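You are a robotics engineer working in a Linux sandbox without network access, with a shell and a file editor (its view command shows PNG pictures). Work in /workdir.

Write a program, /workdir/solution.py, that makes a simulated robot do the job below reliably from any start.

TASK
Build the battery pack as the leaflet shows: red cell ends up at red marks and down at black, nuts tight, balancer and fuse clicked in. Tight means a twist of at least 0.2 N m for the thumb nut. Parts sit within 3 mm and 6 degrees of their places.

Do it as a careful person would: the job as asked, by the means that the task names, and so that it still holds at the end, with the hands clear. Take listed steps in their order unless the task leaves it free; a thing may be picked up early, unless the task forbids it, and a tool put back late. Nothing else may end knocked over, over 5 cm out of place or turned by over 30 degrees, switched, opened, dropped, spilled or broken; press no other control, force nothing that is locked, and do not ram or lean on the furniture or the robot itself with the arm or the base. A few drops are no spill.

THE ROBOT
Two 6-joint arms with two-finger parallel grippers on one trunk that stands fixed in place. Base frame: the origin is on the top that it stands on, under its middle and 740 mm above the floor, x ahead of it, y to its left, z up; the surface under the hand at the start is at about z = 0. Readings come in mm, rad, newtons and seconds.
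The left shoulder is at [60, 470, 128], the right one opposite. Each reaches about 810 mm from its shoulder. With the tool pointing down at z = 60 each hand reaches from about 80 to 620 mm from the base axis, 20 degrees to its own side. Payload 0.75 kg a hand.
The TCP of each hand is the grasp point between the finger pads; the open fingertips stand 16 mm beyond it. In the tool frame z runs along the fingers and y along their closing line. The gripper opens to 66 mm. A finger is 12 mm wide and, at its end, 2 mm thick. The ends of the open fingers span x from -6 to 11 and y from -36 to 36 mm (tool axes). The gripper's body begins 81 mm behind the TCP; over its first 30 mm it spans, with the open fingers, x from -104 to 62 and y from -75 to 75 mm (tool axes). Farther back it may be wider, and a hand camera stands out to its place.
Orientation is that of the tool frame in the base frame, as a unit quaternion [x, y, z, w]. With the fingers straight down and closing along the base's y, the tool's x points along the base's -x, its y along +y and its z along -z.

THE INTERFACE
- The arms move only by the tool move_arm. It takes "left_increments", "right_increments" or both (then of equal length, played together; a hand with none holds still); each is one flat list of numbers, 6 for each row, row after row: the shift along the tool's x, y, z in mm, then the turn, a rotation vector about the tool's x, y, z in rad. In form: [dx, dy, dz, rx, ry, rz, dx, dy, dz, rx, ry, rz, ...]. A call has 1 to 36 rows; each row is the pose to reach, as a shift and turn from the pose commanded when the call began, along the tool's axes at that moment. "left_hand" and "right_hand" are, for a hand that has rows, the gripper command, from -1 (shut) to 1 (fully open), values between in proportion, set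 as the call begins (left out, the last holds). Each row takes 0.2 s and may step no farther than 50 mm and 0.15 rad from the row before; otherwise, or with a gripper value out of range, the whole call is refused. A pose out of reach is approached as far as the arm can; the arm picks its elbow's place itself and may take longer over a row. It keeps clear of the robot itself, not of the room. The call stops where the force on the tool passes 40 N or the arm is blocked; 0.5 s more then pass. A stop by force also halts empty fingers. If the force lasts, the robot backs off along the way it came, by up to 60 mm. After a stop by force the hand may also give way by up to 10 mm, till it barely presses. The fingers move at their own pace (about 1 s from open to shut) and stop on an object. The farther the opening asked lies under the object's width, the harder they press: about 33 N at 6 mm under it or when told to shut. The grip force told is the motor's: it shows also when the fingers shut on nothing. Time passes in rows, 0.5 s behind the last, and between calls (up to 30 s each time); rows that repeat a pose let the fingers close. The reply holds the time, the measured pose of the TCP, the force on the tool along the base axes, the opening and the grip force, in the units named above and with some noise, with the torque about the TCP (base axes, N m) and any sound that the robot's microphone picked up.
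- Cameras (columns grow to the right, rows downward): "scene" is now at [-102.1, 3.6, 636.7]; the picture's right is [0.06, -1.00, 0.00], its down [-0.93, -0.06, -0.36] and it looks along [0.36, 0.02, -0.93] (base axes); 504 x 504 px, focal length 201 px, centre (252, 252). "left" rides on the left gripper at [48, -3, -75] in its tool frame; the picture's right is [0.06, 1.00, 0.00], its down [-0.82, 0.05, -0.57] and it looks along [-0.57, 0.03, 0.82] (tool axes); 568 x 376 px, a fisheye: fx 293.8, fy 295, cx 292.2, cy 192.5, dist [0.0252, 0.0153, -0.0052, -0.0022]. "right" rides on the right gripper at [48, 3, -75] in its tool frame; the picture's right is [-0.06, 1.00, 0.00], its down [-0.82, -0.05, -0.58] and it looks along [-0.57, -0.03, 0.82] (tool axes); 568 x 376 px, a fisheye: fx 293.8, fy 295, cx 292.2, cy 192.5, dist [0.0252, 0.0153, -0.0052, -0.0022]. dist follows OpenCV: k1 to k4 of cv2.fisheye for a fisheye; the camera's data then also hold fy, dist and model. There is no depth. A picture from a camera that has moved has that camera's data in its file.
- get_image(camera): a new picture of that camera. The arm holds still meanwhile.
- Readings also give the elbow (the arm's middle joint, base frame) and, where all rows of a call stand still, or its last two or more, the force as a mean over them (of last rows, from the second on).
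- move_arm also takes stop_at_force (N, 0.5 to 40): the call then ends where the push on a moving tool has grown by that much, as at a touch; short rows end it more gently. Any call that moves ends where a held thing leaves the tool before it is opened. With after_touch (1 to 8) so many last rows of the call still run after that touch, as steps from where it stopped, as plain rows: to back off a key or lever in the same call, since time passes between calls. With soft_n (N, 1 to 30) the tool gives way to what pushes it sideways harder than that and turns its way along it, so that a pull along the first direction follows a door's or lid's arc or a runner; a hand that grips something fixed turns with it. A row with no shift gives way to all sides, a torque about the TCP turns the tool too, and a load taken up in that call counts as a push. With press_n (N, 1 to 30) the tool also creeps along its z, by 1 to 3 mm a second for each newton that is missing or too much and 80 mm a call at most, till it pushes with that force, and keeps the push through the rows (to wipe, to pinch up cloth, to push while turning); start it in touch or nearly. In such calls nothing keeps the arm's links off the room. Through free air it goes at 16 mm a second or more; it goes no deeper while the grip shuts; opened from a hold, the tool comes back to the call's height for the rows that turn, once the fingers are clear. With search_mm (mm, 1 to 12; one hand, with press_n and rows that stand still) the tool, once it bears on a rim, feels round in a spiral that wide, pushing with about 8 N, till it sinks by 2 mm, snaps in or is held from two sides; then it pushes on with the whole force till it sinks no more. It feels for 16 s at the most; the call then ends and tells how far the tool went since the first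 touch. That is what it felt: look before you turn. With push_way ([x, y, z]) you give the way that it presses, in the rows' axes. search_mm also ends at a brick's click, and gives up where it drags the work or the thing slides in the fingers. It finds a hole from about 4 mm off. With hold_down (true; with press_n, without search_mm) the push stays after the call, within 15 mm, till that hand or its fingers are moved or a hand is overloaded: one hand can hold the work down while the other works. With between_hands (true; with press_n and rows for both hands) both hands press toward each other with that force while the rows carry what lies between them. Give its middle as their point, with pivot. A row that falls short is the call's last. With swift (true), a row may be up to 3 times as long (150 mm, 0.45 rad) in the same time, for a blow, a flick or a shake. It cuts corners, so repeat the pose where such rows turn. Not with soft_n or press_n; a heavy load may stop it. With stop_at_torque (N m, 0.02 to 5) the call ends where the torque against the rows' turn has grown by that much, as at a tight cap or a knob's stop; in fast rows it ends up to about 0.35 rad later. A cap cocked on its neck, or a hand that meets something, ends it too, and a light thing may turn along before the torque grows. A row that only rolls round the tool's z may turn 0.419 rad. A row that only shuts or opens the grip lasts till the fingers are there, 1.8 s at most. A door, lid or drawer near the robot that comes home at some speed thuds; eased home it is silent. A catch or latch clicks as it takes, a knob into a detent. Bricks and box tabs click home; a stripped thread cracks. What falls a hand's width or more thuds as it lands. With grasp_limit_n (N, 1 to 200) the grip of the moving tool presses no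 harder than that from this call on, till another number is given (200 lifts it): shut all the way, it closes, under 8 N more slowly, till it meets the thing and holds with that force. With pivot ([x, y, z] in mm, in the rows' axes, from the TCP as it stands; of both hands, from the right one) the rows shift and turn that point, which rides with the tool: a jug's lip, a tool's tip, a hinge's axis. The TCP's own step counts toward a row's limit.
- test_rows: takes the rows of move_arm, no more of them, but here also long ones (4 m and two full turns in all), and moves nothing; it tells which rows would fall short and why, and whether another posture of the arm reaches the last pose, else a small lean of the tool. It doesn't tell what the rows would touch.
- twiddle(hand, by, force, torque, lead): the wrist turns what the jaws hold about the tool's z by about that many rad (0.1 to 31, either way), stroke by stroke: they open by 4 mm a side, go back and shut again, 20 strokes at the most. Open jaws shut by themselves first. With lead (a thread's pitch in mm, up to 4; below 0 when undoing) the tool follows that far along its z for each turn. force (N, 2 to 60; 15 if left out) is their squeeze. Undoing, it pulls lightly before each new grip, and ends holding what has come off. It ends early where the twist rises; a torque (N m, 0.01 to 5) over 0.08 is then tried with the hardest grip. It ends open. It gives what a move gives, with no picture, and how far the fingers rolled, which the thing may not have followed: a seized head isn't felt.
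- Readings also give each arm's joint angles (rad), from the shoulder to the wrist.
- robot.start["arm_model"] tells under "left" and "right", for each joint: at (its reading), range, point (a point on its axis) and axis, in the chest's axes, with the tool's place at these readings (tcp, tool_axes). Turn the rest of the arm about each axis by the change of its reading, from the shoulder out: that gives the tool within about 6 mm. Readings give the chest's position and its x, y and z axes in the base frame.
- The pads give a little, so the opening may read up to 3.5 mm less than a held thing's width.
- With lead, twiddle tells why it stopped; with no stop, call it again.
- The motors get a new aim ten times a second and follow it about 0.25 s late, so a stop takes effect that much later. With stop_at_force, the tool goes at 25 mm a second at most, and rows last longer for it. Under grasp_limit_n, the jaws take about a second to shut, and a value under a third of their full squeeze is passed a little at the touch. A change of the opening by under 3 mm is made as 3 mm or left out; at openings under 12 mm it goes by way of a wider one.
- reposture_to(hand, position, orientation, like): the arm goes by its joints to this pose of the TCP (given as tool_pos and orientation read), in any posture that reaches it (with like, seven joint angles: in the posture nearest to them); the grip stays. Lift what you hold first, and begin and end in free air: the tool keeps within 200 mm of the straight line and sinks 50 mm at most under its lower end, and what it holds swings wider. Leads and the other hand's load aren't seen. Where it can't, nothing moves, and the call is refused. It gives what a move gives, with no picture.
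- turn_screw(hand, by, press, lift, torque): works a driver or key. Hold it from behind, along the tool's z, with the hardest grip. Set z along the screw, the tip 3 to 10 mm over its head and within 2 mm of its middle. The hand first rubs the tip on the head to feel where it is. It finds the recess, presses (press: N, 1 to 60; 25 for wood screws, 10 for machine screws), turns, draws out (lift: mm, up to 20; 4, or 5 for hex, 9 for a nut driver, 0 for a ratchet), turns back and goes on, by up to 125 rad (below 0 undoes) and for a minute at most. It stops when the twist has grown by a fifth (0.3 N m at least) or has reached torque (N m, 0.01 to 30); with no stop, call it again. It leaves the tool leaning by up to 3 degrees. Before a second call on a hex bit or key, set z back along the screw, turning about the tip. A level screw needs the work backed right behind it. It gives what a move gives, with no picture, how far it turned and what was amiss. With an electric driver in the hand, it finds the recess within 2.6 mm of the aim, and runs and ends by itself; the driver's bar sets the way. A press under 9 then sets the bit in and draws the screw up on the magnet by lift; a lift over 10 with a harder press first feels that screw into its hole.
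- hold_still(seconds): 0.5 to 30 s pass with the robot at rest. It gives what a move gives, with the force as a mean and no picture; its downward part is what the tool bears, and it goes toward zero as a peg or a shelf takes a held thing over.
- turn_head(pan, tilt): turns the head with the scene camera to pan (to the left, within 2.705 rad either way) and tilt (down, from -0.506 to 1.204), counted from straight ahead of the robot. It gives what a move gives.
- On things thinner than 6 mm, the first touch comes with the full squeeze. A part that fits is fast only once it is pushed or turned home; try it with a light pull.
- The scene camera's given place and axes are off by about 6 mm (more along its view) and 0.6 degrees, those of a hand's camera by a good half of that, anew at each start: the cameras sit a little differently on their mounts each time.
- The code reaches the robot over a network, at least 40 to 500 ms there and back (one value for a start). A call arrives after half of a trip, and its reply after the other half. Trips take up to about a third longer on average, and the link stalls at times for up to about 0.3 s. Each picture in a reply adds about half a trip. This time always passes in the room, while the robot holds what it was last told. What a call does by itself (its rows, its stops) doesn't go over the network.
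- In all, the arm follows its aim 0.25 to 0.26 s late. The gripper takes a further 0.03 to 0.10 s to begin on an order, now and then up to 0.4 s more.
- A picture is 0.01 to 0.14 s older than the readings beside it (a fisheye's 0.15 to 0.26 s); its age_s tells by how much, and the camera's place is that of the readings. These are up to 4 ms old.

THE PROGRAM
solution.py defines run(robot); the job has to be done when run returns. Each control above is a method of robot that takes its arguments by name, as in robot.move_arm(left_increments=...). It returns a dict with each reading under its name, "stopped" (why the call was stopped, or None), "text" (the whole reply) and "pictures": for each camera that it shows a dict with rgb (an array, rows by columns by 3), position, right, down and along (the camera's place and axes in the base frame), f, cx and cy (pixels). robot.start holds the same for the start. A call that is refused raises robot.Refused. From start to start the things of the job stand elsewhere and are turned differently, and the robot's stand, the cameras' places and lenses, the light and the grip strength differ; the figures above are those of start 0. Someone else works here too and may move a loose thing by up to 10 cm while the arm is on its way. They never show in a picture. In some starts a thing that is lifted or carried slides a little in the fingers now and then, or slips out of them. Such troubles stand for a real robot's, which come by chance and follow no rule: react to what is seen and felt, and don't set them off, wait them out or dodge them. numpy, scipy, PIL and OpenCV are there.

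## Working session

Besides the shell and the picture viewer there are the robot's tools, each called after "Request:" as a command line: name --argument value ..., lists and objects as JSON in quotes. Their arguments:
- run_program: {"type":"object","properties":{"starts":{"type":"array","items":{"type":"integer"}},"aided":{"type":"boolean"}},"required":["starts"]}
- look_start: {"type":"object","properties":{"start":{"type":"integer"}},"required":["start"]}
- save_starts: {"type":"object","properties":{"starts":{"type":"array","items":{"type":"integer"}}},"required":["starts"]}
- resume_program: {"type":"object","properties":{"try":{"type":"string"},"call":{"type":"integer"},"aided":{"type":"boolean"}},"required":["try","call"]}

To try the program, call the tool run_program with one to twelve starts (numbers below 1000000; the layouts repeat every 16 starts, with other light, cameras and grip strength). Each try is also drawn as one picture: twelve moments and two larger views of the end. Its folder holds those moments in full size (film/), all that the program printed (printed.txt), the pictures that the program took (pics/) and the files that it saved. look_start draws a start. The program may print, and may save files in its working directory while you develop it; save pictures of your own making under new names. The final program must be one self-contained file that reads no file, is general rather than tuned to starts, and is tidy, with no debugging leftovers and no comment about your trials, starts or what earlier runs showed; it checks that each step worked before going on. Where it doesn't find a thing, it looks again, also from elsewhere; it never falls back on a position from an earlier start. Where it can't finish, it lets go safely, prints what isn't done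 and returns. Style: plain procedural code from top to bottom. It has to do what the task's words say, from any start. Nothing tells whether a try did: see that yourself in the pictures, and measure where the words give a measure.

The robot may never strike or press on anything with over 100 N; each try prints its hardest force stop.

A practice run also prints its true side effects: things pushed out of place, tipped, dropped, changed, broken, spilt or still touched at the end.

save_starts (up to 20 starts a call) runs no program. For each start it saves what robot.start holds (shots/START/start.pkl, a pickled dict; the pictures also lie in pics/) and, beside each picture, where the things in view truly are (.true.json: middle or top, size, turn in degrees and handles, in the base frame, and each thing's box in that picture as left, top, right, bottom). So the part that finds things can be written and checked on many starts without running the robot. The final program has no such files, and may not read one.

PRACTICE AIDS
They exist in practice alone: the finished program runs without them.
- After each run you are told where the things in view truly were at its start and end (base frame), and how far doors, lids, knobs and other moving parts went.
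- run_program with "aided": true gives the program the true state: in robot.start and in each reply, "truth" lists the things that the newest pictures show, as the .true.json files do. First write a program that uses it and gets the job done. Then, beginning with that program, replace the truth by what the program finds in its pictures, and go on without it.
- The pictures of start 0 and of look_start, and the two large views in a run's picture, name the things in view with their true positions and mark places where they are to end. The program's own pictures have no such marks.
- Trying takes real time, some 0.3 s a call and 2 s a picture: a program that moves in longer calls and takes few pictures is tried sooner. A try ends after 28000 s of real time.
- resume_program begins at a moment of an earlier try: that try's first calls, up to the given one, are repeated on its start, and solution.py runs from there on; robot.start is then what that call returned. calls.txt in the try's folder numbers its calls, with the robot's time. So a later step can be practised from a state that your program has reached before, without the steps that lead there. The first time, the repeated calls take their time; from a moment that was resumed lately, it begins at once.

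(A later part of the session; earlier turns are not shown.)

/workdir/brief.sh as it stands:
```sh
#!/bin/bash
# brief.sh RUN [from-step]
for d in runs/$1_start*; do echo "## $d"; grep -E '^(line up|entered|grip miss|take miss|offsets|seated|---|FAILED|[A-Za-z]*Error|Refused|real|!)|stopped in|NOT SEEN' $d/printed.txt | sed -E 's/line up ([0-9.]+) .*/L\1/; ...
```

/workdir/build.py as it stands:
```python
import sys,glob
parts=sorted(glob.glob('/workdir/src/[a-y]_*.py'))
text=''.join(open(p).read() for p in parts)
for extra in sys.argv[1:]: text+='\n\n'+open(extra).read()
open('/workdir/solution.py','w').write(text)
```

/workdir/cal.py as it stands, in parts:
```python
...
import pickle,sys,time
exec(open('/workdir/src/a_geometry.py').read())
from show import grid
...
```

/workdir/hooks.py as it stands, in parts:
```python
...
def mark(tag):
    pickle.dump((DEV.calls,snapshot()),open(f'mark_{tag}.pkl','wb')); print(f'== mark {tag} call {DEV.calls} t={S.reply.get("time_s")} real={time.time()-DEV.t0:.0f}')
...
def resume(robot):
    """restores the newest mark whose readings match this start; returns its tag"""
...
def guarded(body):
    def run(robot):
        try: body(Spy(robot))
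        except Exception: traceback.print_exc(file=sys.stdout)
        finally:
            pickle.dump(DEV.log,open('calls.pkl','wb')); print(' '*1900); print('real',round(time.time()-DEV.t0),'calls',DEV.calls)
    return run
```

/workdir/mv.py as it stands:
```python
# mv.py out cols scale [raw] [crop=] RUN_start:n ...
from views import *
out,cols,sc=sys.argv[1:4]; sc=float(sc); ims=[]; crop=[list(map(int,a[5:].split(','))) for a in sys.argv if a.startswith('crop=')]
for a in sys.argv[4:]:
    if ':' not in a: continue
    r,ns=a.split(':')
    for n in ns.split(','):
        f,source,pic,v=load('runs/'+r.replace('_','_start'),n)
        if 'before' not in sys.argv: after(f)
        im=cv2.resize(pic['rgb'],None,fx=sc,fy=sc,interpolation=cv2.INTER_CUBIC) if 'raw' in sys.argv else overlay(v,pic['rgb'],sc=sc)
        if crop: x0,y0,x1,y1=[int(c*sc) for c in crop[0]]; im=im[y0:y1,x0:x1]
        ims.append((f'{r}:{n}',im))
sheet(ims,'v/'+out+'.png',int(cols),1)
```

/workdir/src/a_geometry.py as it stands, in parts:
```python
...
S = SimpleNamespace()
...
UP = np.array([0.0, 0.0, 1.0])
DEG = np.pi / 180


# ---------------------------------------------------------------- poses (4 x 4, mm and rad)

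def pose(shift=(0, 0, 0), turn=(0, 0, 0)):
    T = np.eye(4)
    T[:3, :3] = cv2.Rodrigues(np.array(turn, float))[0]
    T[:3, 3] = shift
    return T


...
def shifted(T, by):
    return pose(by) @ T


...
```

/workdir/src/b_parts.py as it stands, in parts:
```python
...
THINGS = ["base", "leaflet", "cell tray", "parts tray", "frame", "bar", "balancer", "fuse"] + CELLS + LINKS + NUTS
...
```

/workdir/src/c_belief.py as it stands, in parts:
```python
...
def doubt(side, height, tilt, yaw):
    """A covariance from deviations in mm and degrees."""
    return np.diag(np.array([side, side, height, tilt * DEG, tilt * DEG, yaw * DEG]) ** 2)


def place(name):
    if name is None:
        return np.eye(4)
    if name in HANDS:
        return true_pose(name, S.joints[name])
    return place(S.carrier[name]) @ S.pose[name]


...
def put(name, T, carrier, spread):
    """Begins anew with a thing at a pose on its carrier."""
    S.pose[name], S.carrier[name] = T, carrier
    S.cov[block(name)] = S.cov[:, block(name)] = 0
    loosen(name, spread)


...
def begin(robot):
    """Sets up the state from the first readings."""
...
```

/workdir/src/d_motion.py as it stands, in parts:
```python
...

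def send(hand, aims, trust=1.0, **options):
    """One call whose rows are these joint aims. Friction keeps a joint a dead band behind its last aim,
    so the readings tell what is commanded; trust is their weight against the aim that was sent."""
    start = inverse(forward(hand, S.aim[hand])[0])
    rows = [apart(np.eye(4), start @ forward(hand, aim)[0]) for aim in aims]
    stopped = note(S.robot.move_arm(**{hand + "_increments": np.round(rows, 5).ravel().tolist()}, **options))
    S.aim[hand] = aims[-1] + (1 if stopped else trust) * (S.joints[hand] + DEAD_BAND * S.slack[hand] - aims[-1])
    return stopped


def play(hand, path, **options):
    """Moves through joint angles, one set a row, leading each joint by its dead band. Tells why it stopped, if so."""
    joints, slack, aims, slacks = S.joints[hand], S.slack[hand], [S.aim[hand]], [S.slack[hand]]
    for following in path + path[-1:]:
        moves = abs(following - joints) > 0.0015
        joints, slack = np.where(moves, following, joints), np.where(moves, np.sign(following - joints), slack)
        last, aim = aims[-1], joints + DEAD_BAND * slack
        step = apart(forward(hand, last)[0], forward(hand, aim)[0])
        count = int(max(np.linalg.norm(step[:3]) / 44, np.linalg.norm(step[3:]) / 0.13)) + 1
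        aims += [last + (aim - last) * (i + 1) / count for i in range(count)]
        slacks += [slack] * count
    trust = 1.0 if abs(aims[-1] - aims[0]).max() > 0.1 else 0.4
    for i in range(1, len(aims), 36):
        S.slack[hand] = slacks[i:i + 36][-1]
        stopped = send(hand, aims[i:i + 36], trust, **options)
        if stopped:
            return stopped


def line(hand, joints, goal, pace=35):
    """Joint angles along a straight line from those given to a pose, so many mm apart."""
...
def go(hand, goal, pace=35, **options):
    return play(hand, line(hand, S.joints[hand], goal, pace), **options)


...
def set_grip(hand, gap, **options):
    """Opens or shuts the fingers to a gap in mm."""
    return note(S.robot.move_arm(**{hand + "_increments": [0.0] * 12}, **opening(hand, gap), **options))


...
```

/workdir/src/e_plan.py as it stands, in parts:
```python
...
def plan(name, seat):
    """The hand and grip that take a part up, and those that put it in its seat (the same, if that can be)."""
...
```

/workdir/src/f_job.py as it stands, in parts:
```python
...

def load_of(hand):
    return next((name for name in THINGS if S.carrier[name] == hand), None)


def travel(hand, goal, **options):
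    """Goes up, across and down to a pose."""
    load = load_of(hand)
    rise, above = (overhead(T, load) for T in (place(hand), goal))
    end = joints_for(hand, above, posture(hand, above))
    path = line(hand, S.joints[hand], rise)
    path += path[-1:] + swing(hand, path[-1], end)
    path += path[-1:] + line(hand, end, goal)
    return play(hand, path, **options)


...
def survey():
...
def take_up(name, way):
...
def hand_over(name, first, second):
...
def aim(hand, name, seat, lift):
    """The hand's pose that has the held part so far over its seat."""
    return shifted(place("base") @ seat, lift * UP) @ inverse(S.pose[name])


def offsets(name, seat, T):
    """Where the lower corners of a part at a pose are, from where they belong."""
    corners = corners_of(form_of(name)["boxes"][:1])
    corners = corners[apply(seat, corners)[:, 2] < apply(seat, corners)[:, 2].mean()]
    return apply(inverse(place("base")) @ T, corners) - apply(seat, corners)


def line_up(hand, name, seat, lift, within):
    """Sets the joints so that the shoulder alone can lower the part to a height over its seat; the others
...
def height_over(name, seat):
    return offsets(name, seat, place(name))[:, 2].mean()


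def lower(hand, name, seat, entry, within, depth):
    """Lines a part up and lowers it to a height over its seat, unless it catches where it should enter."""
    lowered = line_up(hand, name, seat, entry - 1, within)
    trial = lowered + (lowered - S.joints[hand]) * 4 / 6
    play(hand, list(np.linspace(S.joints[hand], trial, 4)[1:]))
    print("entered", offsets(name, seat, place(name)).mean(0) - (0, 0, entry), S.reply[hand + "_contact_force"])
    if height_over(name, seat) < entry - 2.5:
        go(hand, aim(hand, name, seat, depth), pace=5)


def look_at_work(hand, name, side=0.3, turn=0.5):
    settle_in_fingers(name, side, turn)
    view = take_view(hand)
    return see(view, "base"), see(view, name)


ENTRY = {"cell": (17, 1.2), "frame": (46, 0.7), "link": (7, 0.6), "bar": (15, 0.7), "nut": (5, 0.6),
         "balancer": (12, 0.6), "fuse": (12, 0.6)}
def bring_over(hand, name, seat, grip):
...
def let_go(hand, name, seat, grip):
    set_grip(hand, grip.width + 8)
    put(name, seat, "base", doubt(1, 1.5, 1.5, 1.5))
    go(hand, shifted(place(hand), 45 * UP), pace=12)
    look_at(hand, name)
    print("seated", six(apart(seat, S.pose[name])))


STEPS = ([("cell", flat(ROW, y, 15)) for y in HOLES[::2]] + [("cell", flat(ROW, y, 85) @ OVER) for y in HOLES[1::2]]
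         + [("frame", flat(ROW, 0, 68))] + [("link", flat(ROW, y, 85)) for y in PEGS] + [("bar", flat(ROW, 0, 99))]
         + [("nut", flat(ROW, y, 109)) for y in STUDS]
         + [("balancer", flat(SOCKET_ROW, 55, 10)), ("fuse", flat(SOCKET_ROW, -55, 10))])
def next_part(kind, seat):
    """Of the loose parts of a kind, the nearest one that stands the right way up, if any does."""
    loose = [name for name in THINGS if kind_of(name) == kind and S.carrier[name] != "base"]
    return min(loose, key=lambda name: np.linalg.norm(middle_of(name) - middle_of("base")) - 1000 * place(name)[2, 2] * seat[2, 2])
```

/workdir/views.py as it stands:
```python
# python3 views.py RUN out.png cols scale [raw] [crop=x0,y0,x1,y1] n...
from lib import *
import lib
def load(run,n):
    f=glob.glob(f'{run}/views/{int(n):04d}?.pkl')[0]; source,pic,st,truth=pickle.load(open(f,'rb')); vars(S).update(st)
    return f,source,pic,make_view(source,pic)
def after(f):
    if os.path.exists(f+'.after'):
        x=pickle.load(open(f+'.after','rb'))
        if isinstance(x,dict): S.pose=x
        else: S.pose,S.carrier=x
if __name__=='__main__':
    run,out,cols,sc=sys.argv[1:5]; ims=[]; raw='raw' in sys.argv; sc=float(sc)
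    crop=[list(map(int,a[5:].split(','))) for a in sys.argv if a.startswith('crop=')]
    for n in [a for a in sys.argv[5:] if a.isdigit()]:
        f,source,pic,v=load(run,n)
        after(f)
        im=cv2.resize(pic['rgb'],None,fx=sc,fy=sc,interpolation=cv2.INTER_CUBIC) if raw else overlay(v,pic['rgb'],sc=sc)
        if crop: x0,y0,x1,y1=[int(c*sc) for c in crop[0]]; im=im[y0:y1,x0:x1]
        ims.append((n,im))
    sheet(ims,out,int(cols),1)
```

```bash
cd /workdir && python3 - <<'E'
def sub(path,a,b,n=1):
    s=open(path).read(); assert s.count(a)>=1,(path,a); open(path,'w').write(s.replace(a,b) if n==0 else s.replace(a,b,n))
c='src/c_belief.py'; f='src/f_job.py'; d='src/d_motion.py'
sub(d,'''def send(hand, aims, trust=1.0, **options):''','''def load_of(hand):
    return next((name for name in THINGS if S.carrier[name] == hand), None)


def send(hand, aims, trust, **options):''')
sub(d,'''S.slack[hand] - aims[-1])
    return stopped
''','''S.slack[hand] - aims[-1])
    if load_of(hand) and S.gap[hand] < 5:
        raise Setback(load_of(hand) + " slipped out", load_of(hand))
    if stopped and "press_n" not in options:
        raise Setback(stopped)
''')
sub(d,'''def play(hand, path, **options):
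    """Moves through joint angles, one set a row, leading each joint by its dead band. Tells why it stopped, if so."""''',
'''def play(hand, path, touching=False, **options):
    """Moves through joint angles, one set a row, leading each joint by its dead band."""''')
sub(d,'''    trust = 1.0 if abs''','''    trust = 0.0 if touching else 1.0 if abs''')
sub(d,'''        stopped = send(hand, aims[i:i + 36], trust, **options)
        if stopped:
            return stopped
''','''        send(hand, aims[i:i + 36], trust, **options)
''')
sub(d,"    return play(hand, line(","    play(hand, line(")
sub(f,"    return play(hand, path, **options)","    play(hand, path, **options)")
sub(f,'''def load_of(hand):
    return next((name for name in THINGS if S.carrier[name] == hand), None)


''','')
sub('src/a_geometry.py','''DEG = np.pi / 180
''','''DEG = np.pi / 180


class Setback(Exception):
    """A step went wrong: why, and which thing, if any, has to be looked for."""
''')
s=open(f).read(); i=s.index('def lower('); j=s.index('def look_at_work')
s=s[:i]+'''def lower(hand, name, seat, entry, within, depth):
    """Lines a part up and lowers it, stage by stage, to a height over its seat or till it stays behind."""
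    lowered = line_up(hand, name, seat, entry - 1, within)
    play(hand, list(np.linspace(S.joints[hand], lowered, 4)[1:]), touching=True)
    goal = entry - 1
    print("entered", offsets(name, seat, place(name)).mean(0) - (0, 0, entry), S.reply[hand + "_contact_force"])
    while goal > depth and height_over(name, seat) < goal + 6:
        goal = max(goal - 10, depth)
        go(hand, aim(hand, name, seat, goal), pace=4, touching=True)


'''+s[j:]
open(f,'w').write(s)
E
cat > exp3.py <<'E'
def step(i):
    kind,seat=STEPS[i]
    for k in range(3):
        name=next_part(kind,seat); a,b=plan(name,seat); print('---',i,name,a.hand,a.grip.width,a.grip.price,b.hand,b.grip.price)
        was=S.pose[name],S.carrier[name]
        try:
            if not take_up(name,a): raise Setback('take')
            if a is not b and not hand_over(name,a,b): print('FAILED handover'); return
            h=b.hand
            seat=bring_over(h,name,seat,b.grip); entry,within=ENTRY[kind]
            break
        except Setback as e:
            print('FAILED',e); put(name,*was,doubt(3,1,3,3)); set_grip(a.hand,50)
    else: return
    for k in range(4):
        lower(h,name,seat,entry,within,-2)
        look_at_work(h,name,1,3); o=offsets(name,seat,place(name)); print('offsets',o.mean(0),o[:,2].max().round(1),S.reply[h+'_contact_force'])
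        if o[:,2].max()<4.5: break
        go(h,shifted(place(h),(entry+6-o[:,2].min())*UP),pace=8); look_at_work(h,name,1,3)
        go(h,aim(h,name,seat,entry+6));look_at_work(h,name)
    else: print('FAILED insert'); return
    let_go(h,name,seat,b.grip); mark(i); return True
def body(robot):
    if robot.start['time_s']==0: begin(robot); survey(); mark('-1'); first=0
    else: first=int(resume(robot))+1
    for i in range(first,11):
        if not step(i): break
run=guarded(body)
E
python3 build.py hooks.py exp3.py
```

```text
(no output)
```

Request:
run_program --starts '[0,1,4,8]'

```text
start 0: the program ran to its end; ended at 527 s after 301 calls; force stops 0; side effects: bp bar is still touched; picture: runs/017_start0/film.png
truly, at the start (base frame, mm): pack base middle [205.0, 45.0, 58.0], turned -88.0 degrees; round cell middle [270.0, 328.0, 40.0], turned -113.0 degrees; round cell middle [238.0, 397.0, 40.0], turned -63.0 degrees; round cell middle [198.0, 301.0, 40.0], turned -13.0 degrees; round cell middle [250.0, 280.0, 40.0], turned 37.0 degrees; round cell middle [218.0, 349.0, 40.0], turned 87.0 degrees; round cell middle [290.0, 376.0, 40.0], turned 137.0 degrees; cell frame middle [45.0, 190.0, 12.0], turned -73.0 degrees; clamp bar middle [41.0, -235.0, 5.0], turned -83.0 degrees; cell link middle [148.0, -177.0, 15.0], turned -93.0 degrees; cell link middle [149.0, -249.0, 15.0], turned -89.0 degrees; cell link middle [149.0, -321.0, 15.0], turned -85.0 degrees; thumb nut middle [239.0, -293.0, 15.0], turned -90.0 degrees; thumb nut middle [204.0, -338.0, 15.0], turned -90.0 degrees; balancer module middle [228.0, -173.0, 30.0], turned -90.0 degrees; fuse middle [229.0, -236.0, 26.0], turned -90.0 degrees
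truly, at the end (base frame, mm): pack base middle [205.0, 45.0, 58.0], turned -88.0 degrees; round cell middle [227.0, 60.0, 50.0], turned -148.0 degrees; round cell middle [228.0, 31.0, 50.0], turned -112.0 degrees; round cell middle [224.0, 121.0, 50.0], turned -33.0 degrees; round cell middle [226.0, 91.0, 50.0], turned 3.0 degrees; round cell middle [229.0, 1.0, 50.0], turned 52.0 degrees; round cell middle [230.0, -29.0, 50.0], turned -84.0 degrees; cell frame middle [227.0, 45.0, 84.0], turned -88.0 degrees; clamp bar middle [226.0, 35.0, 127.0], turned -87.0 degrees; cell link middle [225.0, 105.0, 92.0], turned -88.0 degrees; cell link middle [227.0, 45.0, 92.0], turned -88.0 degrees; cell link middle [230.0, -15.0, 92.0], turned -88.0 degrees; thumb nut middle [240.0, -293.0, 15.0], turned -90.0 degrees; thumb nut middle [205.0, -338.0, 15.0], turned -90.0 degrees; balancer module middle [230.0, -173.0, 30.0], turned -90.0 degrees; fuse middle [230.0, -236.0, 26.0], turned -90.0 degrees
  16.8] 21.7 [3.2, 6.5, 16.0]
   [298] move r r3  t=524.2 p=[229.0, 31.8, 143.7] F=[-0.9, -2.6, -1.4] gap=31.4  
   <299> right offsets [ 1.   0.   0.1 -1.4 -3.8  1.9]
   <299> base: 0.63  step [-0.1  0.1  0.1  0.   0.  -0. ] (0.2s)
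   <299> bar: 0.85  step [-0.  -0.1 -0.   0.1  0.1  0. ] (0.5s)
   [300] move r r2  t=526.3 p=[228.7, 31.6, 141.8] F=[-4.4, -14.3, -4.0] gap=31.4  
   <301> right offsets [ 1.   0.1  0.1 -1.4 -3.8  1.9]
   <301> base: 0.57  step [ 0.1  0.2 -0.1  0.1 -0.   0. ] (0.3s)
   <301> bar: 0.78  step [-0.  -0.1  0.  -0.   0.1 -0. ] (0.2s)
FAILED insert
                                                                                                                                                                                                                                                                                                                                                                                                                                                                                                                                                                                                                                                                                                                                                                                                                                                                                                                                                                                                                                                                                                                                                                                                                                                                                                                                                                                                                                                                                                                                                                                                                                                                                                                                                                                                                                                                                                                                                                            
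real 1211 calls 301

start 1: the program ran to its end; ended at 599 s after 282 calls; force stops 0; side effects: none; picture: runs/017_start1/film.png
truly, at the start (base frame, mm): pack base middle [225.0, 102.0, 58.0], turned -113.0 degrees; round cell middle [292.0, 347.0, 40.0], turned -103.0 degrees; round cell middle [250.0, 411.0, 40.0], turned -53.0 degrees; round cell middle [226.0, 309.0, 40.0], turned -3.0 degrees; round cell middle [281.0, 297.0, 40.0], turned 47.0 degrees; round cell middle [238.0, 360.0, 40.0], turned 97.0 degrees; round cell middle [304.0, 398.0, 40.0], turned 147.0 degrees; cell frame middle [89.0, 233.0, 12.0], turned -91.0 degrees; clamp bar middle [0.0, -180.0, 5.0], turned -72.0 degrees; cell link middle [148.0, -163.0, 15.0], turned -75.0 degrees; cell link middle [170.0, -231.0, 15.0], turned -71.0 degrees; cell link middle [193.0, -299.0, 15.0], turned -67.0 degrees; thumb nut middle [270.0, -246.0, 15.0], turned -72.0 degrees; thumb nut middle [251.0, -299.0, 15.0], turned -72.0 degrees; balancer module middle [223.0, -135.0, 30.0], turned -72.0 degrees; fuse middle [243.0, -195.0, 26.0], turned -72.0 degrees
truly, at the end (base frame, mm): pack base middle [225.0, 102.0, 58.0], turned -113.0 degrees; round cell middle [251.0, 107.0, 50.0], turned -143.0 degrees; round cell middle [239.0, 80.0, 50.0], turned -138.0 degrees; round cell middle [275.0, 162.0, 50.0], turned -60.0 degrees; round cell middle [262.0, 134.0, 50.0], turned -9.0 degrees; round cell middle [227.0, 52.0, 50.0], turned 41.0 degrees; round cell middle [215.0, 25.0, 50.0], turned -94.0 degrees; cell frame middle [245.0, 94.0, 84.0], turned -113.0 degrees; clamp bar middle [244.0, 94.0, 104.0], turned -113.0 degrees; cell link middle [268.0, 148.0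, 92.0], turned -113.0 degrees; cell link middle [244.0, 93.0, 92.0], turned -113.0 degrees; cell link middle [221.0, 39.0, 92.0], turned -114.0 degrees; thumb nut middle [270.0, -246.0, 15.0], turned -72.0 degrees; thumb nut middle [251.0, -299.0, 15.0], turned -72.0 degrees; balancer module middle [223.0, -135.0, 30.0], turned -72.0 degrees; fuse middle [242.0, -195.0, 26.0], turned -72.0 degrees
4s)
   <279> bar: 0.98  step [ 0.   0.2  0.   0.3  0.  -0. ] (0.4s)
offsets [ 1.  -0.3 -0.2] 0.5 [-0.4, -3.3, 1.9]
   [280] move r r2 {'right_hand': 0.21818181818181825} t=595.7 p=[241.7, 95.0, 117.6] F=[-3.5, -10.0, -3.1] gap=39.8  
   [281] move r r5  t=597.7 p=[241.0, 95.3, 167.7] F=[-3.8, -11.3, -2.7] gap=39.8  
   <282> right offsets [-0.2 -0.9  0.9 -1.   0.8  1. ]
   <282> base: 0.83  step [-0.4 -0.3  1.2  0.   0.1  0. ] (0.6s)
   <282> bar: 0.96  step [ 0.3 -0.4 -1.4 -0.2  0.7  0.1] (0.5s)
seated [ 0.2 -0.5 -1.2 -0.2  0.7  0.1]
== mark 10 call 282 t=597.7 real=1252
                                                                                                                                                                                                                                                                                                                                                                                                                                                                                                                                                                                                                                                                                                                                                                                                                                                                                                                                                                                                                                                                                                                                                                                                                                                                                                                                                                                                                                                                           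                                                                                                                                                                                                                                                                                                                                                                                                                                                                                                 
real 1252 calls 282

start 4: the program ran to its end; ended at 469 s after 271 calls; force stops 0; side effects: none; picture: runs/017_start4/film.png
truly, at the start (base frame, mm): pack base middle [174.0, 16.0, 58.0], turned -98.0 degrees; round cell middle [210.0, 306.0, 40.0], turned -83.0 degrees; round cell middle [148.0, 351.0, 40.0], turned -33.0 degrees; round cell middle [160.0, 248.0, 40.0], turned 17.0 degrees; round cell middle [216.0, 254.0, 40.0], turned 67.0 degrees; round cell middle [154.0, 300.0, 40.0], turned 117.0 degrees; round cell middle [204.0, 358.0, 40.0], turned 167.0 degrees; cell frame middle [51.0, 210.0, 12.0], turned -98.0 degrees; clamp bar middle [-4.0, -233.0, 5.0], turned -101.0 degrees; cell link middle [123.0, -214.0, 15.0], turned -72.0 degrees; cell link middle [149.0, -282.0, 15.0], turned -68.0 degrees; cell link middle [174.0, -349.0, 15.0], turned -64.0 degrees; thumb nut middle [249.0, -292.0, 15.0], turned -69.0 degrees; thumb nut middle [232.0, -346.0, 15.0], turned -69.0 degrees; balancer module middle [197.0, -183.0, 30.0], turned -69.0 degrees; fuse middle [219.0, -242.0, 26.0], turned -69.0 degrees
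truly, at the end (base frame, mm): pack base middle [174.0, 16.0, 58.0], turned -98.0 degrees; round cell middle [189.0, -32.0, 50.0], turned -114.0 degrees; round cell middle [193.0, -3.0, 50.0], turned -84.0 degrees; round cell middle [206.0, 87.0, 50.0], turned -1.0 degrees; round cell middle [202.0, 57.0, 50.0], turned 24.0 degrees; round cell middle [197.0, 27.0, 50.0], turned 102.0 degrees; round cell middle [185.0, -62.0, 50.0], turned -94.0 degrees; cell frame middle [195.0, 13.0, 84.0], turned -98.0 degrees; clamp bar middle [195.0, 13.0, 104.0], turned -98.0 degrees; cell link middle [203.0, 72.0, 92.0], turned -98.0 degrees; cell link middle [195.0, 12.0, 92.0], turned -98.0 degrees; cell link middle [186.0, -46.0, 92.0], turned -98.0 degrees; thumb nut middle [249.0, -292.0, 15.0], turned -69.0 degrees; thumb nut middle [232.0, -346.0, 15.0], turned -69.0 degrees; balancer module middle [198.0, -183.0, 30.0], turned -69.0 degrees; fuse middle [220.0, -242.0, 26.0], turned -69.0 degrees
1 -0.1] (0.1s)
   <268> bar: 0.99  step [ 0.   0.1  0.  -0.1 -0.1 -0. ] (0.4s)
offsets [ 0.7  1.1 -0.4] 0.4 [0.9, 1.4, 4.0]
   [269] move r r2 {'right_hand': 0.21818181818181825} t=467.3 p=[199.9, 6.4, 120.0] F=[0.8, 3.5, 3.0] gap=40.6  
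   [270] move r r5  t=468.9 p=[199.1, 6.1, 164.5] F=[1.6, 0.8, -4.1] gap=40.6  
   <271> right offsets [ 1.4  0.5 -0.1 -2.5 -2.3  3.7]
   <271> base: 0.96  step [-0.2 -0.6  0.5 -0.1  0.   0.1] (0.4s)
   <271> bar: 0.97  step [ 0.6  0.  -2.7  0.2  0.3 -0.1] (0.4s)
seated [ 0.5  0.  -2.5  0.1  0.2 -0.1]
== mark 10 call 271 t=468.9 real=1077
                                                                                                                                                                                                                                                                                                                                                                                                                                                                                                                                                                                                                                                                                                                                                                                                                                                                                                                                                                                                                                                                                                                                                                                                                                                                                                                                                                                                                                                                                                                                                                                                                                                                                                                                                                                                                                                                                                                                                                            
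real 1077 calls 271

start 8: the program ran to its end; ended at 568 s after 276 calls; force stops 0; side effects: none; picture: runs/017_start8/film.png
truly, at the start (base frame, mm): pack base middle [222.0, -15.0, 58.0], turned -87.0 degrees; round cell middle [198.0, 251.0, 40.0], turned -105.0 degrees; round cell middle [157.0, 315.0, 40.0], turned -55.0 degrees; round cell middle [130.0, 215.0, 40.0], turned -5.0 degrees; round cell middle [184.0, 201.0, 40.0], turned 45.0 degrees; round cell middle [143.0, 265.0, 40.0], turned 95.0 degrees; round cell middle [211.0, 301.0, 40.0], turned 145.0 degrees; cell frame middle [9.0, 228.0, 12.0], turned -69.0 degrees; clamp bar middle [-15.0, -217.0, 5.0], turned -101.0 degrees; cell link middle [199.0, -237.0, 15.0], turned -89.0 degrees; cell link middle [204.0, -308.0, 15.0], turned -85.0 degrees; cell link middle [208.0, -380.0, 15.0], turned -81.0 degrees; thumb nut middle [296.0, -348.0, 15.0], turned -86.0 degrees; thumb nut middle [264.0, -395.0, 15.0], turned -86.0 degrees; balancer module middle [279.0, -228.0, 30.0], turned -86.0 degrees; fuse middle [283.0, -291.0, 26.0], turned -86.0 degrees
truly, at the end (base frame, mm): pack base middle [222.0, -15.0, 58.0], turned -87.0 degrees; round cell middle [243.0, 1.0, 50.0], turned -117.0 degrees; round cell middle [245.0, -29.0, 50.0], turned 84.0 degrees; round cell middle [240.0, 61.0, 50.0], turned 6.0 degrees; round cell middle [242.0, 31.0, 50.0], turned 34.0 degrees; round cell middle [247.0, -58.0, 50.0], turned 98.0 degrees; round cell middle [248.0, -89.0, 50.0], turned -84.0 degrees; cell frame middle [244.0, -14.0, 84.0], turned -87.0 degrees; clamp bar middle [244.0, -14.0, 104.0], turned -87.0 degrees; cell link middle [240.0, 46.0, 92.0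], turned -87.0 degrees; cell link middle [244.0, -14.0, 92.0], turned -87.0 degrees; cell link middle [248.0, -74.0, 92.0], turned -86.0 degrees; thumb nut middle [304.0, -348.0, 15.0], turned -87.0 degrees; thumb nut middle [271.0, -395.0, 15.0], turned -87.0 degrees; balancer module middle [287.0, -229.0, 30.0], turned -87.0 degrees; fuse middle [290.0, -292.0, 26.0], turned -87.0 degrees
] (0.2s)
   <273> bar: 0.90  step [ 0.  -0.4  0.1 -0.2 -0.2  0.1] (0.5s)
offsets [-0.   0.2  1.1] 1.4 [-0.5, -0.2, 2.5]
   [274] move r r2 {'right_hand': 0.21818181818181825} t=565.5 p=[241.8, -15.7, 120.4] F=[1.4, 3.7, 2.9] gap=40.6  
   [275] move r r5  t=567.4 p=[241.3, -15.0, 166.7] F=[0.7, 0.6, -4.6] gap=40.6  
   <276> right offsets [ 2.   0.5 -0.5 -5.6  0.1  0.6]
   <276> base: 0.96  step [ 0.3 -0.4  1.1 -0.1 -0.1  0. ] (0.4s)
   <276> bar: 0.91  step [-0.1 -0.7 -2.  -0.  -0.4  0.2] (0.6s)
seated [-0.1 -0.6 -2.  -0.  -0.4  0.2]
== mark 10 call 276 t=567.4 real=1194
                                                                                                                                                                                                                                                                                                                                                                                                                                                                                                                                                                                                                                                                                                                                                                                                                                                                                                                                                                                                                                                                                                                                                                                                                                                                                                                                                                                                                                                                                  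                                                                                                                                                                                                                                                                                                                                                                                                                                                                                          
real 1194 calls 276
```

```bash
cd /workdir && ./brief.sh 017 3 620
```

```text
## runs/017_start0
NS<2 balancer: 0.53> | NS<2 fuse: 0.48> | 
--- 3 cell 4 left 21 0.0 left 0.0 | NS<83 cell 4: 0.55> | grip miss [0.6 0.2 -0.7 0.1 0.1 0.3] | L1.0 | entered [-1.9 1.1 -1.4] [0.2, 2.8, 1.3] | NS<96 cell 4: 0.33> | offsets [-0. 0. -1.9] -1.9 [-0.6, -0.7, 3.0] | seated [0.1 0.4 -2.3 -1.3 0.3 -0. ] | 
--- 4 cell 3 left 21 0.0 left 0.0 | grip miss [1.5 -0.5 0. 0.1 0.1 -0.1] | L1.49 | L0.82 | entered [0.2 -0.1 -1.7] [-1.9, 7.0, 1.6] | NS<117 cell 3: 0.51> | offsets [-0.1 -0.7 -0.2] -0.2 [0.2, 0.2, 3.6] | seated [-0.1 0.5 -1.8 0.1 0.5 0. ] | 
--- 5 cell 6 left 21 0.0 right 0.0 | grip miss [0.6 -0. 0.4 0.1 -0.4 0.1] | NS<137 cell 6: 0.52> | take miss [-0. -0.2 0.6 0.1 -0. -0.3] | NS<144 cell 6: 0.54> | NS<146 cell 6: 0.54> | L0.73 | entered [-0.8 -3.5 0.7] [-2.7, -7.0, 0.0] | NS<151 cell 6: 0.28> | offsets [-0.5 0. -0.6] -0.5 [1.2, 1.7, 3.1] | seated [-0.3 -0.4 -1.5 0.1 0.1 -0. ] | 
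--- 6 frame left 32.3 0.0 left 0.0 | grip miss [0.8 0.9 -0.8 -0.2 -0.1 -0.1] | L1.51 | L1.94 | L2.21 | L1.07 | L1.46 | L0.29 | entered [-0.3 0. -2.8] [-1.5, 2.2, 1.9] | offsets [0. -0.5 3.1] 3.4 [2.3, -4.2, 9.9] | seated [0.1 -0.5 3.1 0. 0.3 -0.1] | 
--- 7 link 2 right 16 2.0 right 2.0 | grip miss [-1. -2. -0.1 -0.3 0. 0.3] | L1.87 | L1.66 | L0.47 | entered [0.1 1.6 4.3] [0.8, -0.1, 3.3] | offsets [-0.7 0.4 3.2] 3.6 [-0.2, 3.6, 4.3] | seated [0.3 -0.6 -2.9 -1. 0.5 0.6] | 
--- 8 link 3 right 16 0.0 right 0.0 | grip miss [0.7 0.6 -0.2 -0.1 -0. 0. ] | NS<215 link 3: 0.52> | NS<217 link 3: 0.39> | L0.93 | L1.23 | L0.52 | entered [-0.7 -0.7 -1.6] [-0.5, -4.0, 0.5] | NS<223 link 3: 0.33> | offsets [0.1 -0.3 -1. ] -1.0 [0.7, 4.8, 3.3] | seated [0.3 -0.3 -2.4 -0.7 -0.2 0.1] | 
--- 9 link 1 right 16 0.0 right 0.0 | grip miss [-0. -1.1 0.6 -0. -0.1 0.1] | NS<238 link 1: 0.53> | L1.64 | L1.23 | L0.47 | entered [0.4 -0.1 -2.9] [-5.5, -11.4, -2.9] | NS<244 link 1: 0.42> | offsets [-0.3 0.1 -1.3] -1.2 [-1.5, -2.9, 1.5] | seated [0.1 -0.8 -2.4 -0.8 -0.3 0.8] | 
--- 10 bar right 32.2 1.0 right 1.0 | grip miss [-0.4 -1.2 -0.9 -0.2 -0.1 -0. ] | L1.35 | L1.1 | L1.82 | L1.34 | L1.71 | L1.69 | L2.21 | L0.91 | entered [0.5 -0.2 3. ] [-2.6, -4.4, 8.5] | offsets [0.9 1.7 17.8] 22.7 [0.3, -2.1, 16.8] | L0.91 | L0.77 | entered [0.6 0.5 5.4] [-1.5, -4.4, 2.0] | offsets [0.6 0.6 20.4] 22.1 [-1.5, -4.4, 2.0] | L0.61 | entered [-0. 1.3 2.2] [-3.4, -9.9, 0.3] | offsets [0.1 1.6 17.3] 22.5 [1.1, 3.7, 15.5] | NS<290 base: 0.54> | L1.67 | L1.52 | L0.88 | L0.79 | entered [-0.5 1. 3.7] [-0.6, -6.2, 1.2] | offsets [-0.3 1. 16.8] 21.7 [3.2, 6.5, 16.0] | FAILED insert | real 1211 calls 301 | 

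## runs/017_start1
--- 3 cell 4 left 21 0.0 left 0.0 | NS<73 cell 4: 0.49> | grip miss [-0. -0.9 -1.2 0.2 0.1 -0. ] | NS<79 cell 4: 0.51> | NS<81 cell 4: 0.43> | L0.77 | entered [-0.2 0.3 -1. ] [-0.7, 1.6, 1.6] | NS<85 cell 4: 0.27> | offsets [1.4 -1.5 12.6] 12.7 [-0.1, -0.5, 14.0] | NS<87 cell 4: 0.45> | NS<89 cell 4: 0.41> | L0.64 | entered [0.5 -0.3 -1.4] [-0.3, 1.2, 1.9] | NS<93 cell 4: 0.33> | offsets [1.9 -2.1 12.6] 12.7 [0.6, -1.4, 14.5] | NS<95 cell 4: 0.44> | L0.71 | entered [0.4 0.7 -1. ] [-1.9, 0.6, 2.7] | offsets [-0.3 0.7 -1.9] -1.7 [0.4, -0.8, 3.0] | seated [-0. 0.3 -2. -0.1 0.1 0. ] | 
--- 4 cell 3 left 21 0.0 left 0.0 | NS<109 cell 3: 0.53> | grip miss [-1. -0.2 0.5 0. 0. 0.1] | L1.94 | L0.51 | entered [0.7 -1.4 0.9] [-0.2, -0.4, 2.7] | NS<123 cell 3: 0.51> | offsets [0.5 -0.3 -1.4] -1.3 [-1.0, -1.3, 4.0] | seated [-0. 0.8 -1.6 1.4 0.7 0. ] | 
--- 5 cell 6 left 21 0.0 right 0.0 | grip miss [-0.1 0. 0.2 -0. -0.1 0.1] | take miss [-1.4 0.6 1.4 -0.1 -0.1 -0.1] | L0.77 | entered [-0.2 -0.8 -0.1] [-0.7, 1.8, 2.4] | NS<158 cell 6: 0.46> | offsets [-0.4 -0.3 1.9] 2.0 [0.4, -0.2, 1.9] | seated [-0.5 -0.5 -1.3 -0.7 -0.3 -0. ] | 
--- 6 frame left 32.3 0.0 left 0.0 | grip miss [-0.2 0.7 -0.1 -0.2 -0.1 -0.7] | L1.42 | L1.06 | L0.69 | entered [0.3 -0.1 -0.7] [-0.8, 1.6, 1.6] | offsets [0.5 -0.4 3.1] 3.4 [1.9, -4.5, 10.4] | seated [0.6 -0.4 2.6 0.1 0.2 -0.1] | 
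--- 7 link 2 left 16 2.0 left 2.0 | grip miss [-2.1 0.3 -2.2 0.2 -0.1 -0.3] | L0.86 | L1.68 | L0.36 | entered [1. 0.4 1.2] [-5.9, 4.3, -0.5] | offsets [1.7 -0.5 -0.9] -0.8 [0.1, -2.7, 4.7] | seated [1.2 0.7 -2.1 0.8 -0.1 0.3] | 
--- 8 link 3 right 16 1.0 right 1.0 | grip miss [-0.1 1.3 0.9 0.3 -0. 0.3] | NS<219 link 3: 0.51> | NS<221 link 3: 0.41> | L0.83 | L1.25 | L0.99 | L2.1 | L1.7 | L1.18 | L1.18 | L1.22 | L0.84 | entered [-0.8 0.2 0.3] [0.4, 3.8, 2.8] | NS<233 link 3: 0.51> | offsets [0.5 0.6 -0.6] -0.5 [-2.3, -9.8, -0.9] | NS<236 link 3: 0.46> | seated [0. 0. 0. 0. 0. -0.] | 
--- 9 link 1 right 16 0.0 right 0.0 | grip miss [-0.4 0.1 0.7 0.2 -0. -0.1] | NS<246 link 1: 0.46> | NS<248 link 1: 0.50> | L0.11 | entered [1. -2.1 -0.5] [-4.5, -14.4, -3.3] | NS<252 link 1: 0.41> | offsets [0.8 0.3 -0.9] -0.9 [-0.3, -1.0, 2.9] | seated [0.8 0.4 -2.6 -0.1 0. 0.1] | 
--- 10 bar right 32.2 1.0 right 1.0 | grip miss [1. 0.4 -0.1 -0.1 0.1 0.2] | L2.52 | L0.95 | L1.11 | L1.21 | L1.28 | L1.53 | L2.0 | L1.17 | entered [0.7 0.2 3.8] [0.2, -1.2, 0.9] | offsets [1. -0.3 -0.2] 0.5 [-0.4, -3.3, 1.9] | seated [0.2 -0.5 -1.2 -0.2 0.7 0.1] | real 1252 calls 282 | 

## runs/017_start4
--- 3 cell 4 left 21 0.0 left 0.0 | NS<72 cell 4: 0.55> | grip miss [-0.9 1.2 0.1 -0. 0. 0.1] | L1.5 | L1.93 | L1.15 | entered [0.9 -0.5 0.3] [-1.5, 7.2, 0.1] | offsets [0. 0.7 -1.8] -1.5 [-1.5, -0.8, 5.8] | seated [0.2 0.6 -1.4 0.3 0.4 0. ] | 
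--- 4 cell 3 left 21 0.0 left 0.0 | grip miss [0.4 -0.2 0.3 -0.2 -0.1 -0. ] | L1.33 | L0.77 | entered [-0.8 1.6 -0.8] [0.0, 5.2, 0.4] | offsets [-0.5 -2.3 -1. ] -0.5 [0.0, -1.4, 3.5] | seated [0.3 0.5 -1.8 -1.5 0.3 0. ] | 
--- 5 cell 6 left 21 0.0 right 0.0 | grip miss [-0.3 -0.1 1. -0. 0.2 -0. ] | NS<128 cell 6: 0.47> | take miss [-0.7 -0.6 0.9 -0.3 -0. -0.2] | NS<138 cell 6: 0.50> | L1.38 | L0.66 | entered [-1.1 -0.3 -1.4] [-0.5, -1.8, 2.0] | NS<144 cell 6: 0.29> | offsets [-0.1 0.2 -1.1] -1.1 [-0.3, 0.9, 3.9] | seated [-0.1 -0.4 -1.8 -0.6 0.9 -0. ] | 
--- 6 frame left 32.3 0.0 left 0.0 | grip miss [2. 0. 0.2 -0.1 -0.2 -0.2] | L0.91 | L0.98 | L1.99 | L1.65 | L1.62 | L0.75 | entered [0.4 -0.2 -0.3] [-0.8, 1.1, 1.9] | offsets [0.6 -0.6 3.1] 3.1 [0.6, -6.7, 9.3] | seated [0.7 -0.6 2.8 -0.2 0.2 -0.2] | 
--- 7 link 3 right 16 1.0 right 1.0 | grip miss [1.1 -1.2 -0.8 -0.1 -0.2 -0.4] | NS<187 link 3: 0.54> | NS<189 link 3: 0.55> | L1.07 | L0.15 | entered [-0.5 0.2 0.6] [0.7, 1.9, 3.4] | NS<194 link 3: 0.51> | offsets [-0.7 0.3 2.9] 3.2 [1.1, 1.8, 4.0] | seated [0.1 -0.6 -2.8 -0.3 0.4 0.4] | 
--- 8 link 2 right 16 0.0 right 0.0 | grip miss [-0.3 1.2 0.6 -0. -0. -0.2] | NS<207 link 2: 0.49> | NS<209 link 2: 0.38> | L1.26 | L1.16 | L1.04 | L0.42 | entered [-0.3 -1. 0.5] [0.8, -0.2, 2.6] | NS<216 link 2: 0.52> | offsets [-0.3 0. 0.2] 0.4 [1.5, 1.1, 3.7] | NS<219 link 2: 0.44> | seated [0. 0. 0. 0. 0. 0.] | 
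--- 9 link 1 right 16 0.0 right 0.0 | grip miss [-0.1 0.1 0.4 0. -0. -0.2] | NS<229 link 1: 0.53> | NS<231 link 1: 0.49> | L0.52 | entered [-0.4 -0.5 -1.5] [0.4, -1.7, 2.8] | NS<235 link 1: 0.45> | offsets [-0.4 0.3 -2.3] -2.2 [0.1, -0.1, 5.0] | seated [0. 0.2 -1.6 -1.5 -0.4 -0. ] | 
--- 10 bar right 32.2 0.0 right 0.0 | grip miss [0.1 -0.4 1.3 0.2 0.2 -0.2] | STOP(the held thing left the tool) | FAILED ('bar slipped out', 'bar') | 
--- 10 bar right 32.2 0.0 right 0.0 | grip miss [-0.4 -0.2 -0.1 -0.1 -0.1 0.4] | L0.75 | L1.36 | L2.2 | L0.81 | entered [0.4 -0.4 -0.7] [-2.0, -6.2, -0.9] | offsets [0.7 1.1 -0.4] 0.4 [0.9, 1.4, 4.0] | seated [0.5 0. -2.5 0.1 0.2 -0.1] | real 1077 calls 271 | 

## runs/017_start8
NS<2 fuse: 0.48> | 
--- 3 cell 4 left 21 0.0 left 0.0 | NS<73 cell 4: 0.45> | grip miss [0.4 1.4 0.8 0.1 0.1 0.3] | NS<81 cell 4: 0.44> | L1.03 | entered [1.1 1.1 -0. ] [-0.9, -0.6, 1.9] | NS<86 cell 4: 0.28> | offsets [0.3 0.5 -0.4] -0.4 [0.5, -1.1, 3.6] | seated [0.1 0.7 -1.4 0.5 0.4 -0. ] | 
--- 4 cell 3 left 21 0.0 left 0.0 | grip miss [0.2 0.3 -1. -0.1 -0.1 0.3] | L1.04 | entered [-1. 1.4 1.2] [-4.6, 13.3, -2.5] | offsets [-1.7 -3.8 1.5] 2.3 [0.1, 2.8, 1.4] | seated [-0.1 -0.7 -1.5 -0.9 -0. -0. ] | 
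--- 5 cell 6 left 21 0.0 right 0.0 | grip miss [0.8 1.7 -0.1 0.1 -0.1 0.3] | NS<126 cell 6: 0.48> | take miss [-0.2 -1. 2.1 0.3 -0. -0.1] | NS<136 cell 6: 0.53> | L0.4 | entered [-0.9 -0.9 -0.7] [0.0, -0.2, 3.0] | NS<141 cell 6: 0.26> | offsets [-0.4 0.1 -0.6] -0.5 [-0.1, 0.0, 2.9] | seated [-0.3 -0.7 -2.1 -0.1 0.2 -0. ] | 
--- 6 frame left 32.3 0.0 left 0.0 | grip miss [0.8 0.1 -0.7 0.4 -0.1 0.6] | L1.54 | L1.02 | L0.85 | L1.09 | L1.04 | L2.0 | L1.7 | L1.46 | L1.91 | L2.16 | L2.26 | L0.97 | entered [-0.1 -1.5 1.4] [0.0, 0.0, 2.2] | offsets [0.4 -0.4 3.7] 3.9 [-0.1, 1.8, 4.9] | seated [0.3 -0.5 3.2 0. -0.1 -0.2] | 
--- 7 link 2 right 16 0.0 right 0.0 | grip miss [-1.5 0. 0.6 0. 0.2 0.5] | NS<192 link 2: 0.51> | L1.19 | L1.76 | L1.17 | L1.94 | L1.21 | L1.22 | L1.76 | L1.48 | L1.1 | L1.5 | L0.61 | entered [0.6 -0.2 -0. ] [0.3, 2.4, 3.0] | NS<206 link 2: 0.40> | offsets [-0. 1.4 0.6] 0.8 [1.2, 0.8, 2.8] | NS<209 link 2: 0.50> | seated [0. 0. 0. 0. 0. 0.] | 
--- 8 link 3 right 16 0.0 right 0.0 | grip miss [0.1 -0.7 0.4 -0.1 0.3 0.2] | NS<219 link 3: 0.36> | NS<221 link 3: 0.44> | L0.85 | L1.23 | L1.0 | L1.29 | L0.8 | entered [0.8 -0.4 1.1] [-4.7, -8.7, -0.4] | NS<229 link 3: 0.45> | offsets [-0.4 0.7 -0.7] -0.6 [1.6, 1.7, 3.6] | seated [-0.1 -0.9 -2.8 -0.9 -0.6 0.2] | 
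--- 9 link 1 right 16 0.0 right 0.0 | grip miss [-0.3 0.1 -0.3 -0.2 -0.2 -0.1] | NS<242 base: 0.21> | NS<242 link 1: 0.38> | NS<244 link 1: 0.44> | L1.0 | L1.0 | L0.97 | L0.89 | L1.2 | L0.49 | entered [0.1 -1.3 -2.1] [-1.1, -1.9, 1.9] | NS<253 link 1: 0.37> | offsets [0.8 -0.2 -1.9] -1.9 [0.2, 0.3, 3.5] | seated [1.1 -0.7 -2.7 -1. -0.3 0.7] | 
--- 10 bar right 32.2 0.0 right 0.0 | grip miss [0.3 0.7 0.7 0.1 0.2 -0.3] | L0.58 | entered [-0.3 -1. 1. ] [-3.4, -8.0, -3.0] | offsets [-0. 0.2 1.1] 1.4 [-0.5, -0.2, 2.5] | seated [-0.1 -0.6 -2. -0. -0.4 0.2] | real 1194 calls 276 | 
```

```bash
cd /workdir && export OMP_NUM_THREADS=1 && sed -n '/--- 10 bar/,$p' runs/017_start0/printed.txt | grep -v 'offsets \[.*\]$' | head -24 | cut -c1-130; python3 mv.py a 2 1.25 017_0:$(ls runs/017_start0/views | grep -v after | awk -F'[lr]' '$1>248 && $1<266{printf "%s%d", s, $1; s=","}')
```

```text
--- 10 bar right 32.2 1.0 right 1.0
   [248] move r r19 {'right_hand': 0.4606060606060607} t=460.2 p=[43.6, -241.2, 74.7] F=[-0.5, 0.4, 3.9] gap=48.1  
   <249> bar: 1.00  step [ 0.1 -1.  -0.5 -0.1  0.   0. ] (0.4s)
   [250] move r r4  t=462.4 p=[46.8, -240.6, 32.4] F=[0.1, -0.1, 4.2] gap=48.1  
   <251> bar: 1.00  step [ 0.   0.2 -0.2  0.   0.  -0. ] (0.4s)
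   [252] move r r2  t=464.2 p=[44.5, -240.4, 31.8] F=[1.7, -0.2, 3.8] gap=48.1  
   [253] move r r4  t=465.7 p=[45.5, -239.2, 20.0] F=[-1.6, 0.9, 4.3] gap=48.1  
grip miss [-0.4 -1.2 -0.9 -0.2 -0.1 -0. ]
   [254] move r r2 {'right_hand': -1.0} t=467.2 p=[45.4, -240.0, 19.0] F=[-2.0, 3.5, 4.4] gap=31.4  
   [255] move r r5  t=469.0 p=[45.4, -239.6, 44.0] F=[-0.2, -0.4, -7.2] gap=31.4  
   [256] move r r22  t=474.3 p=[226.5, 40.4, 158.4] F=[-6.1, -14.2, -6.0] gap=31.4  
   <257> base: 0.56  step [ -1.8 -15.2  -4.5  -2.4   0.5   0.4] (0.7s)
   <257> bar: 0.91  step [-0.   1.1 -0.4 -0.1  0.1 -0. ] (0.5s)
   [258] move r r4  t=477.4 p=[228.2, 33.4, 138.3] F=[4.9, 15.5, 2.3] gap=31.4  
   <259> base: 0.62  step [ 0.8 -0.6  2.4 -0.1 -0.3  0.1] (0.3s)
   <259> bar: 0.89  step [-0.   0.2  0.   0.7  0.2 -0. ] (0.2s)
   [260] move r r2  t=479.3 p=[229.4, 29.3, 137.5] F=[4.6, 13.1, 0.7] gap=31.4  
line up 1.35 [-0.2  0.   1.7 -0.6  3.4 -3.2]
   [261] move r r2  t=480.4 p=[229.7, 29.5, 139.5] F=[-2.5, -6.8, -5.3] gap=31.4  
line up 1.1 [-0.7  0.  -6.1 -0.7 10.5 -3. ]
   [262] move r r2  t=481.5 p=[230.4, 29.8, 137.3] F=[5.4, 13.2, 0.3] gap=31.4  
line up 1.82 [-0.9  0.   2.3 -2.7 -1.4  6.1]
   [263] move r r2  t=482.6 p=[229.8, 31.2, 138.1] F=[-0.4, -1.3, -3.6] gap=31.4  
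line up 1.34 [ 0.3  0.   0.1 -0.5 -4.6  5.5]
```

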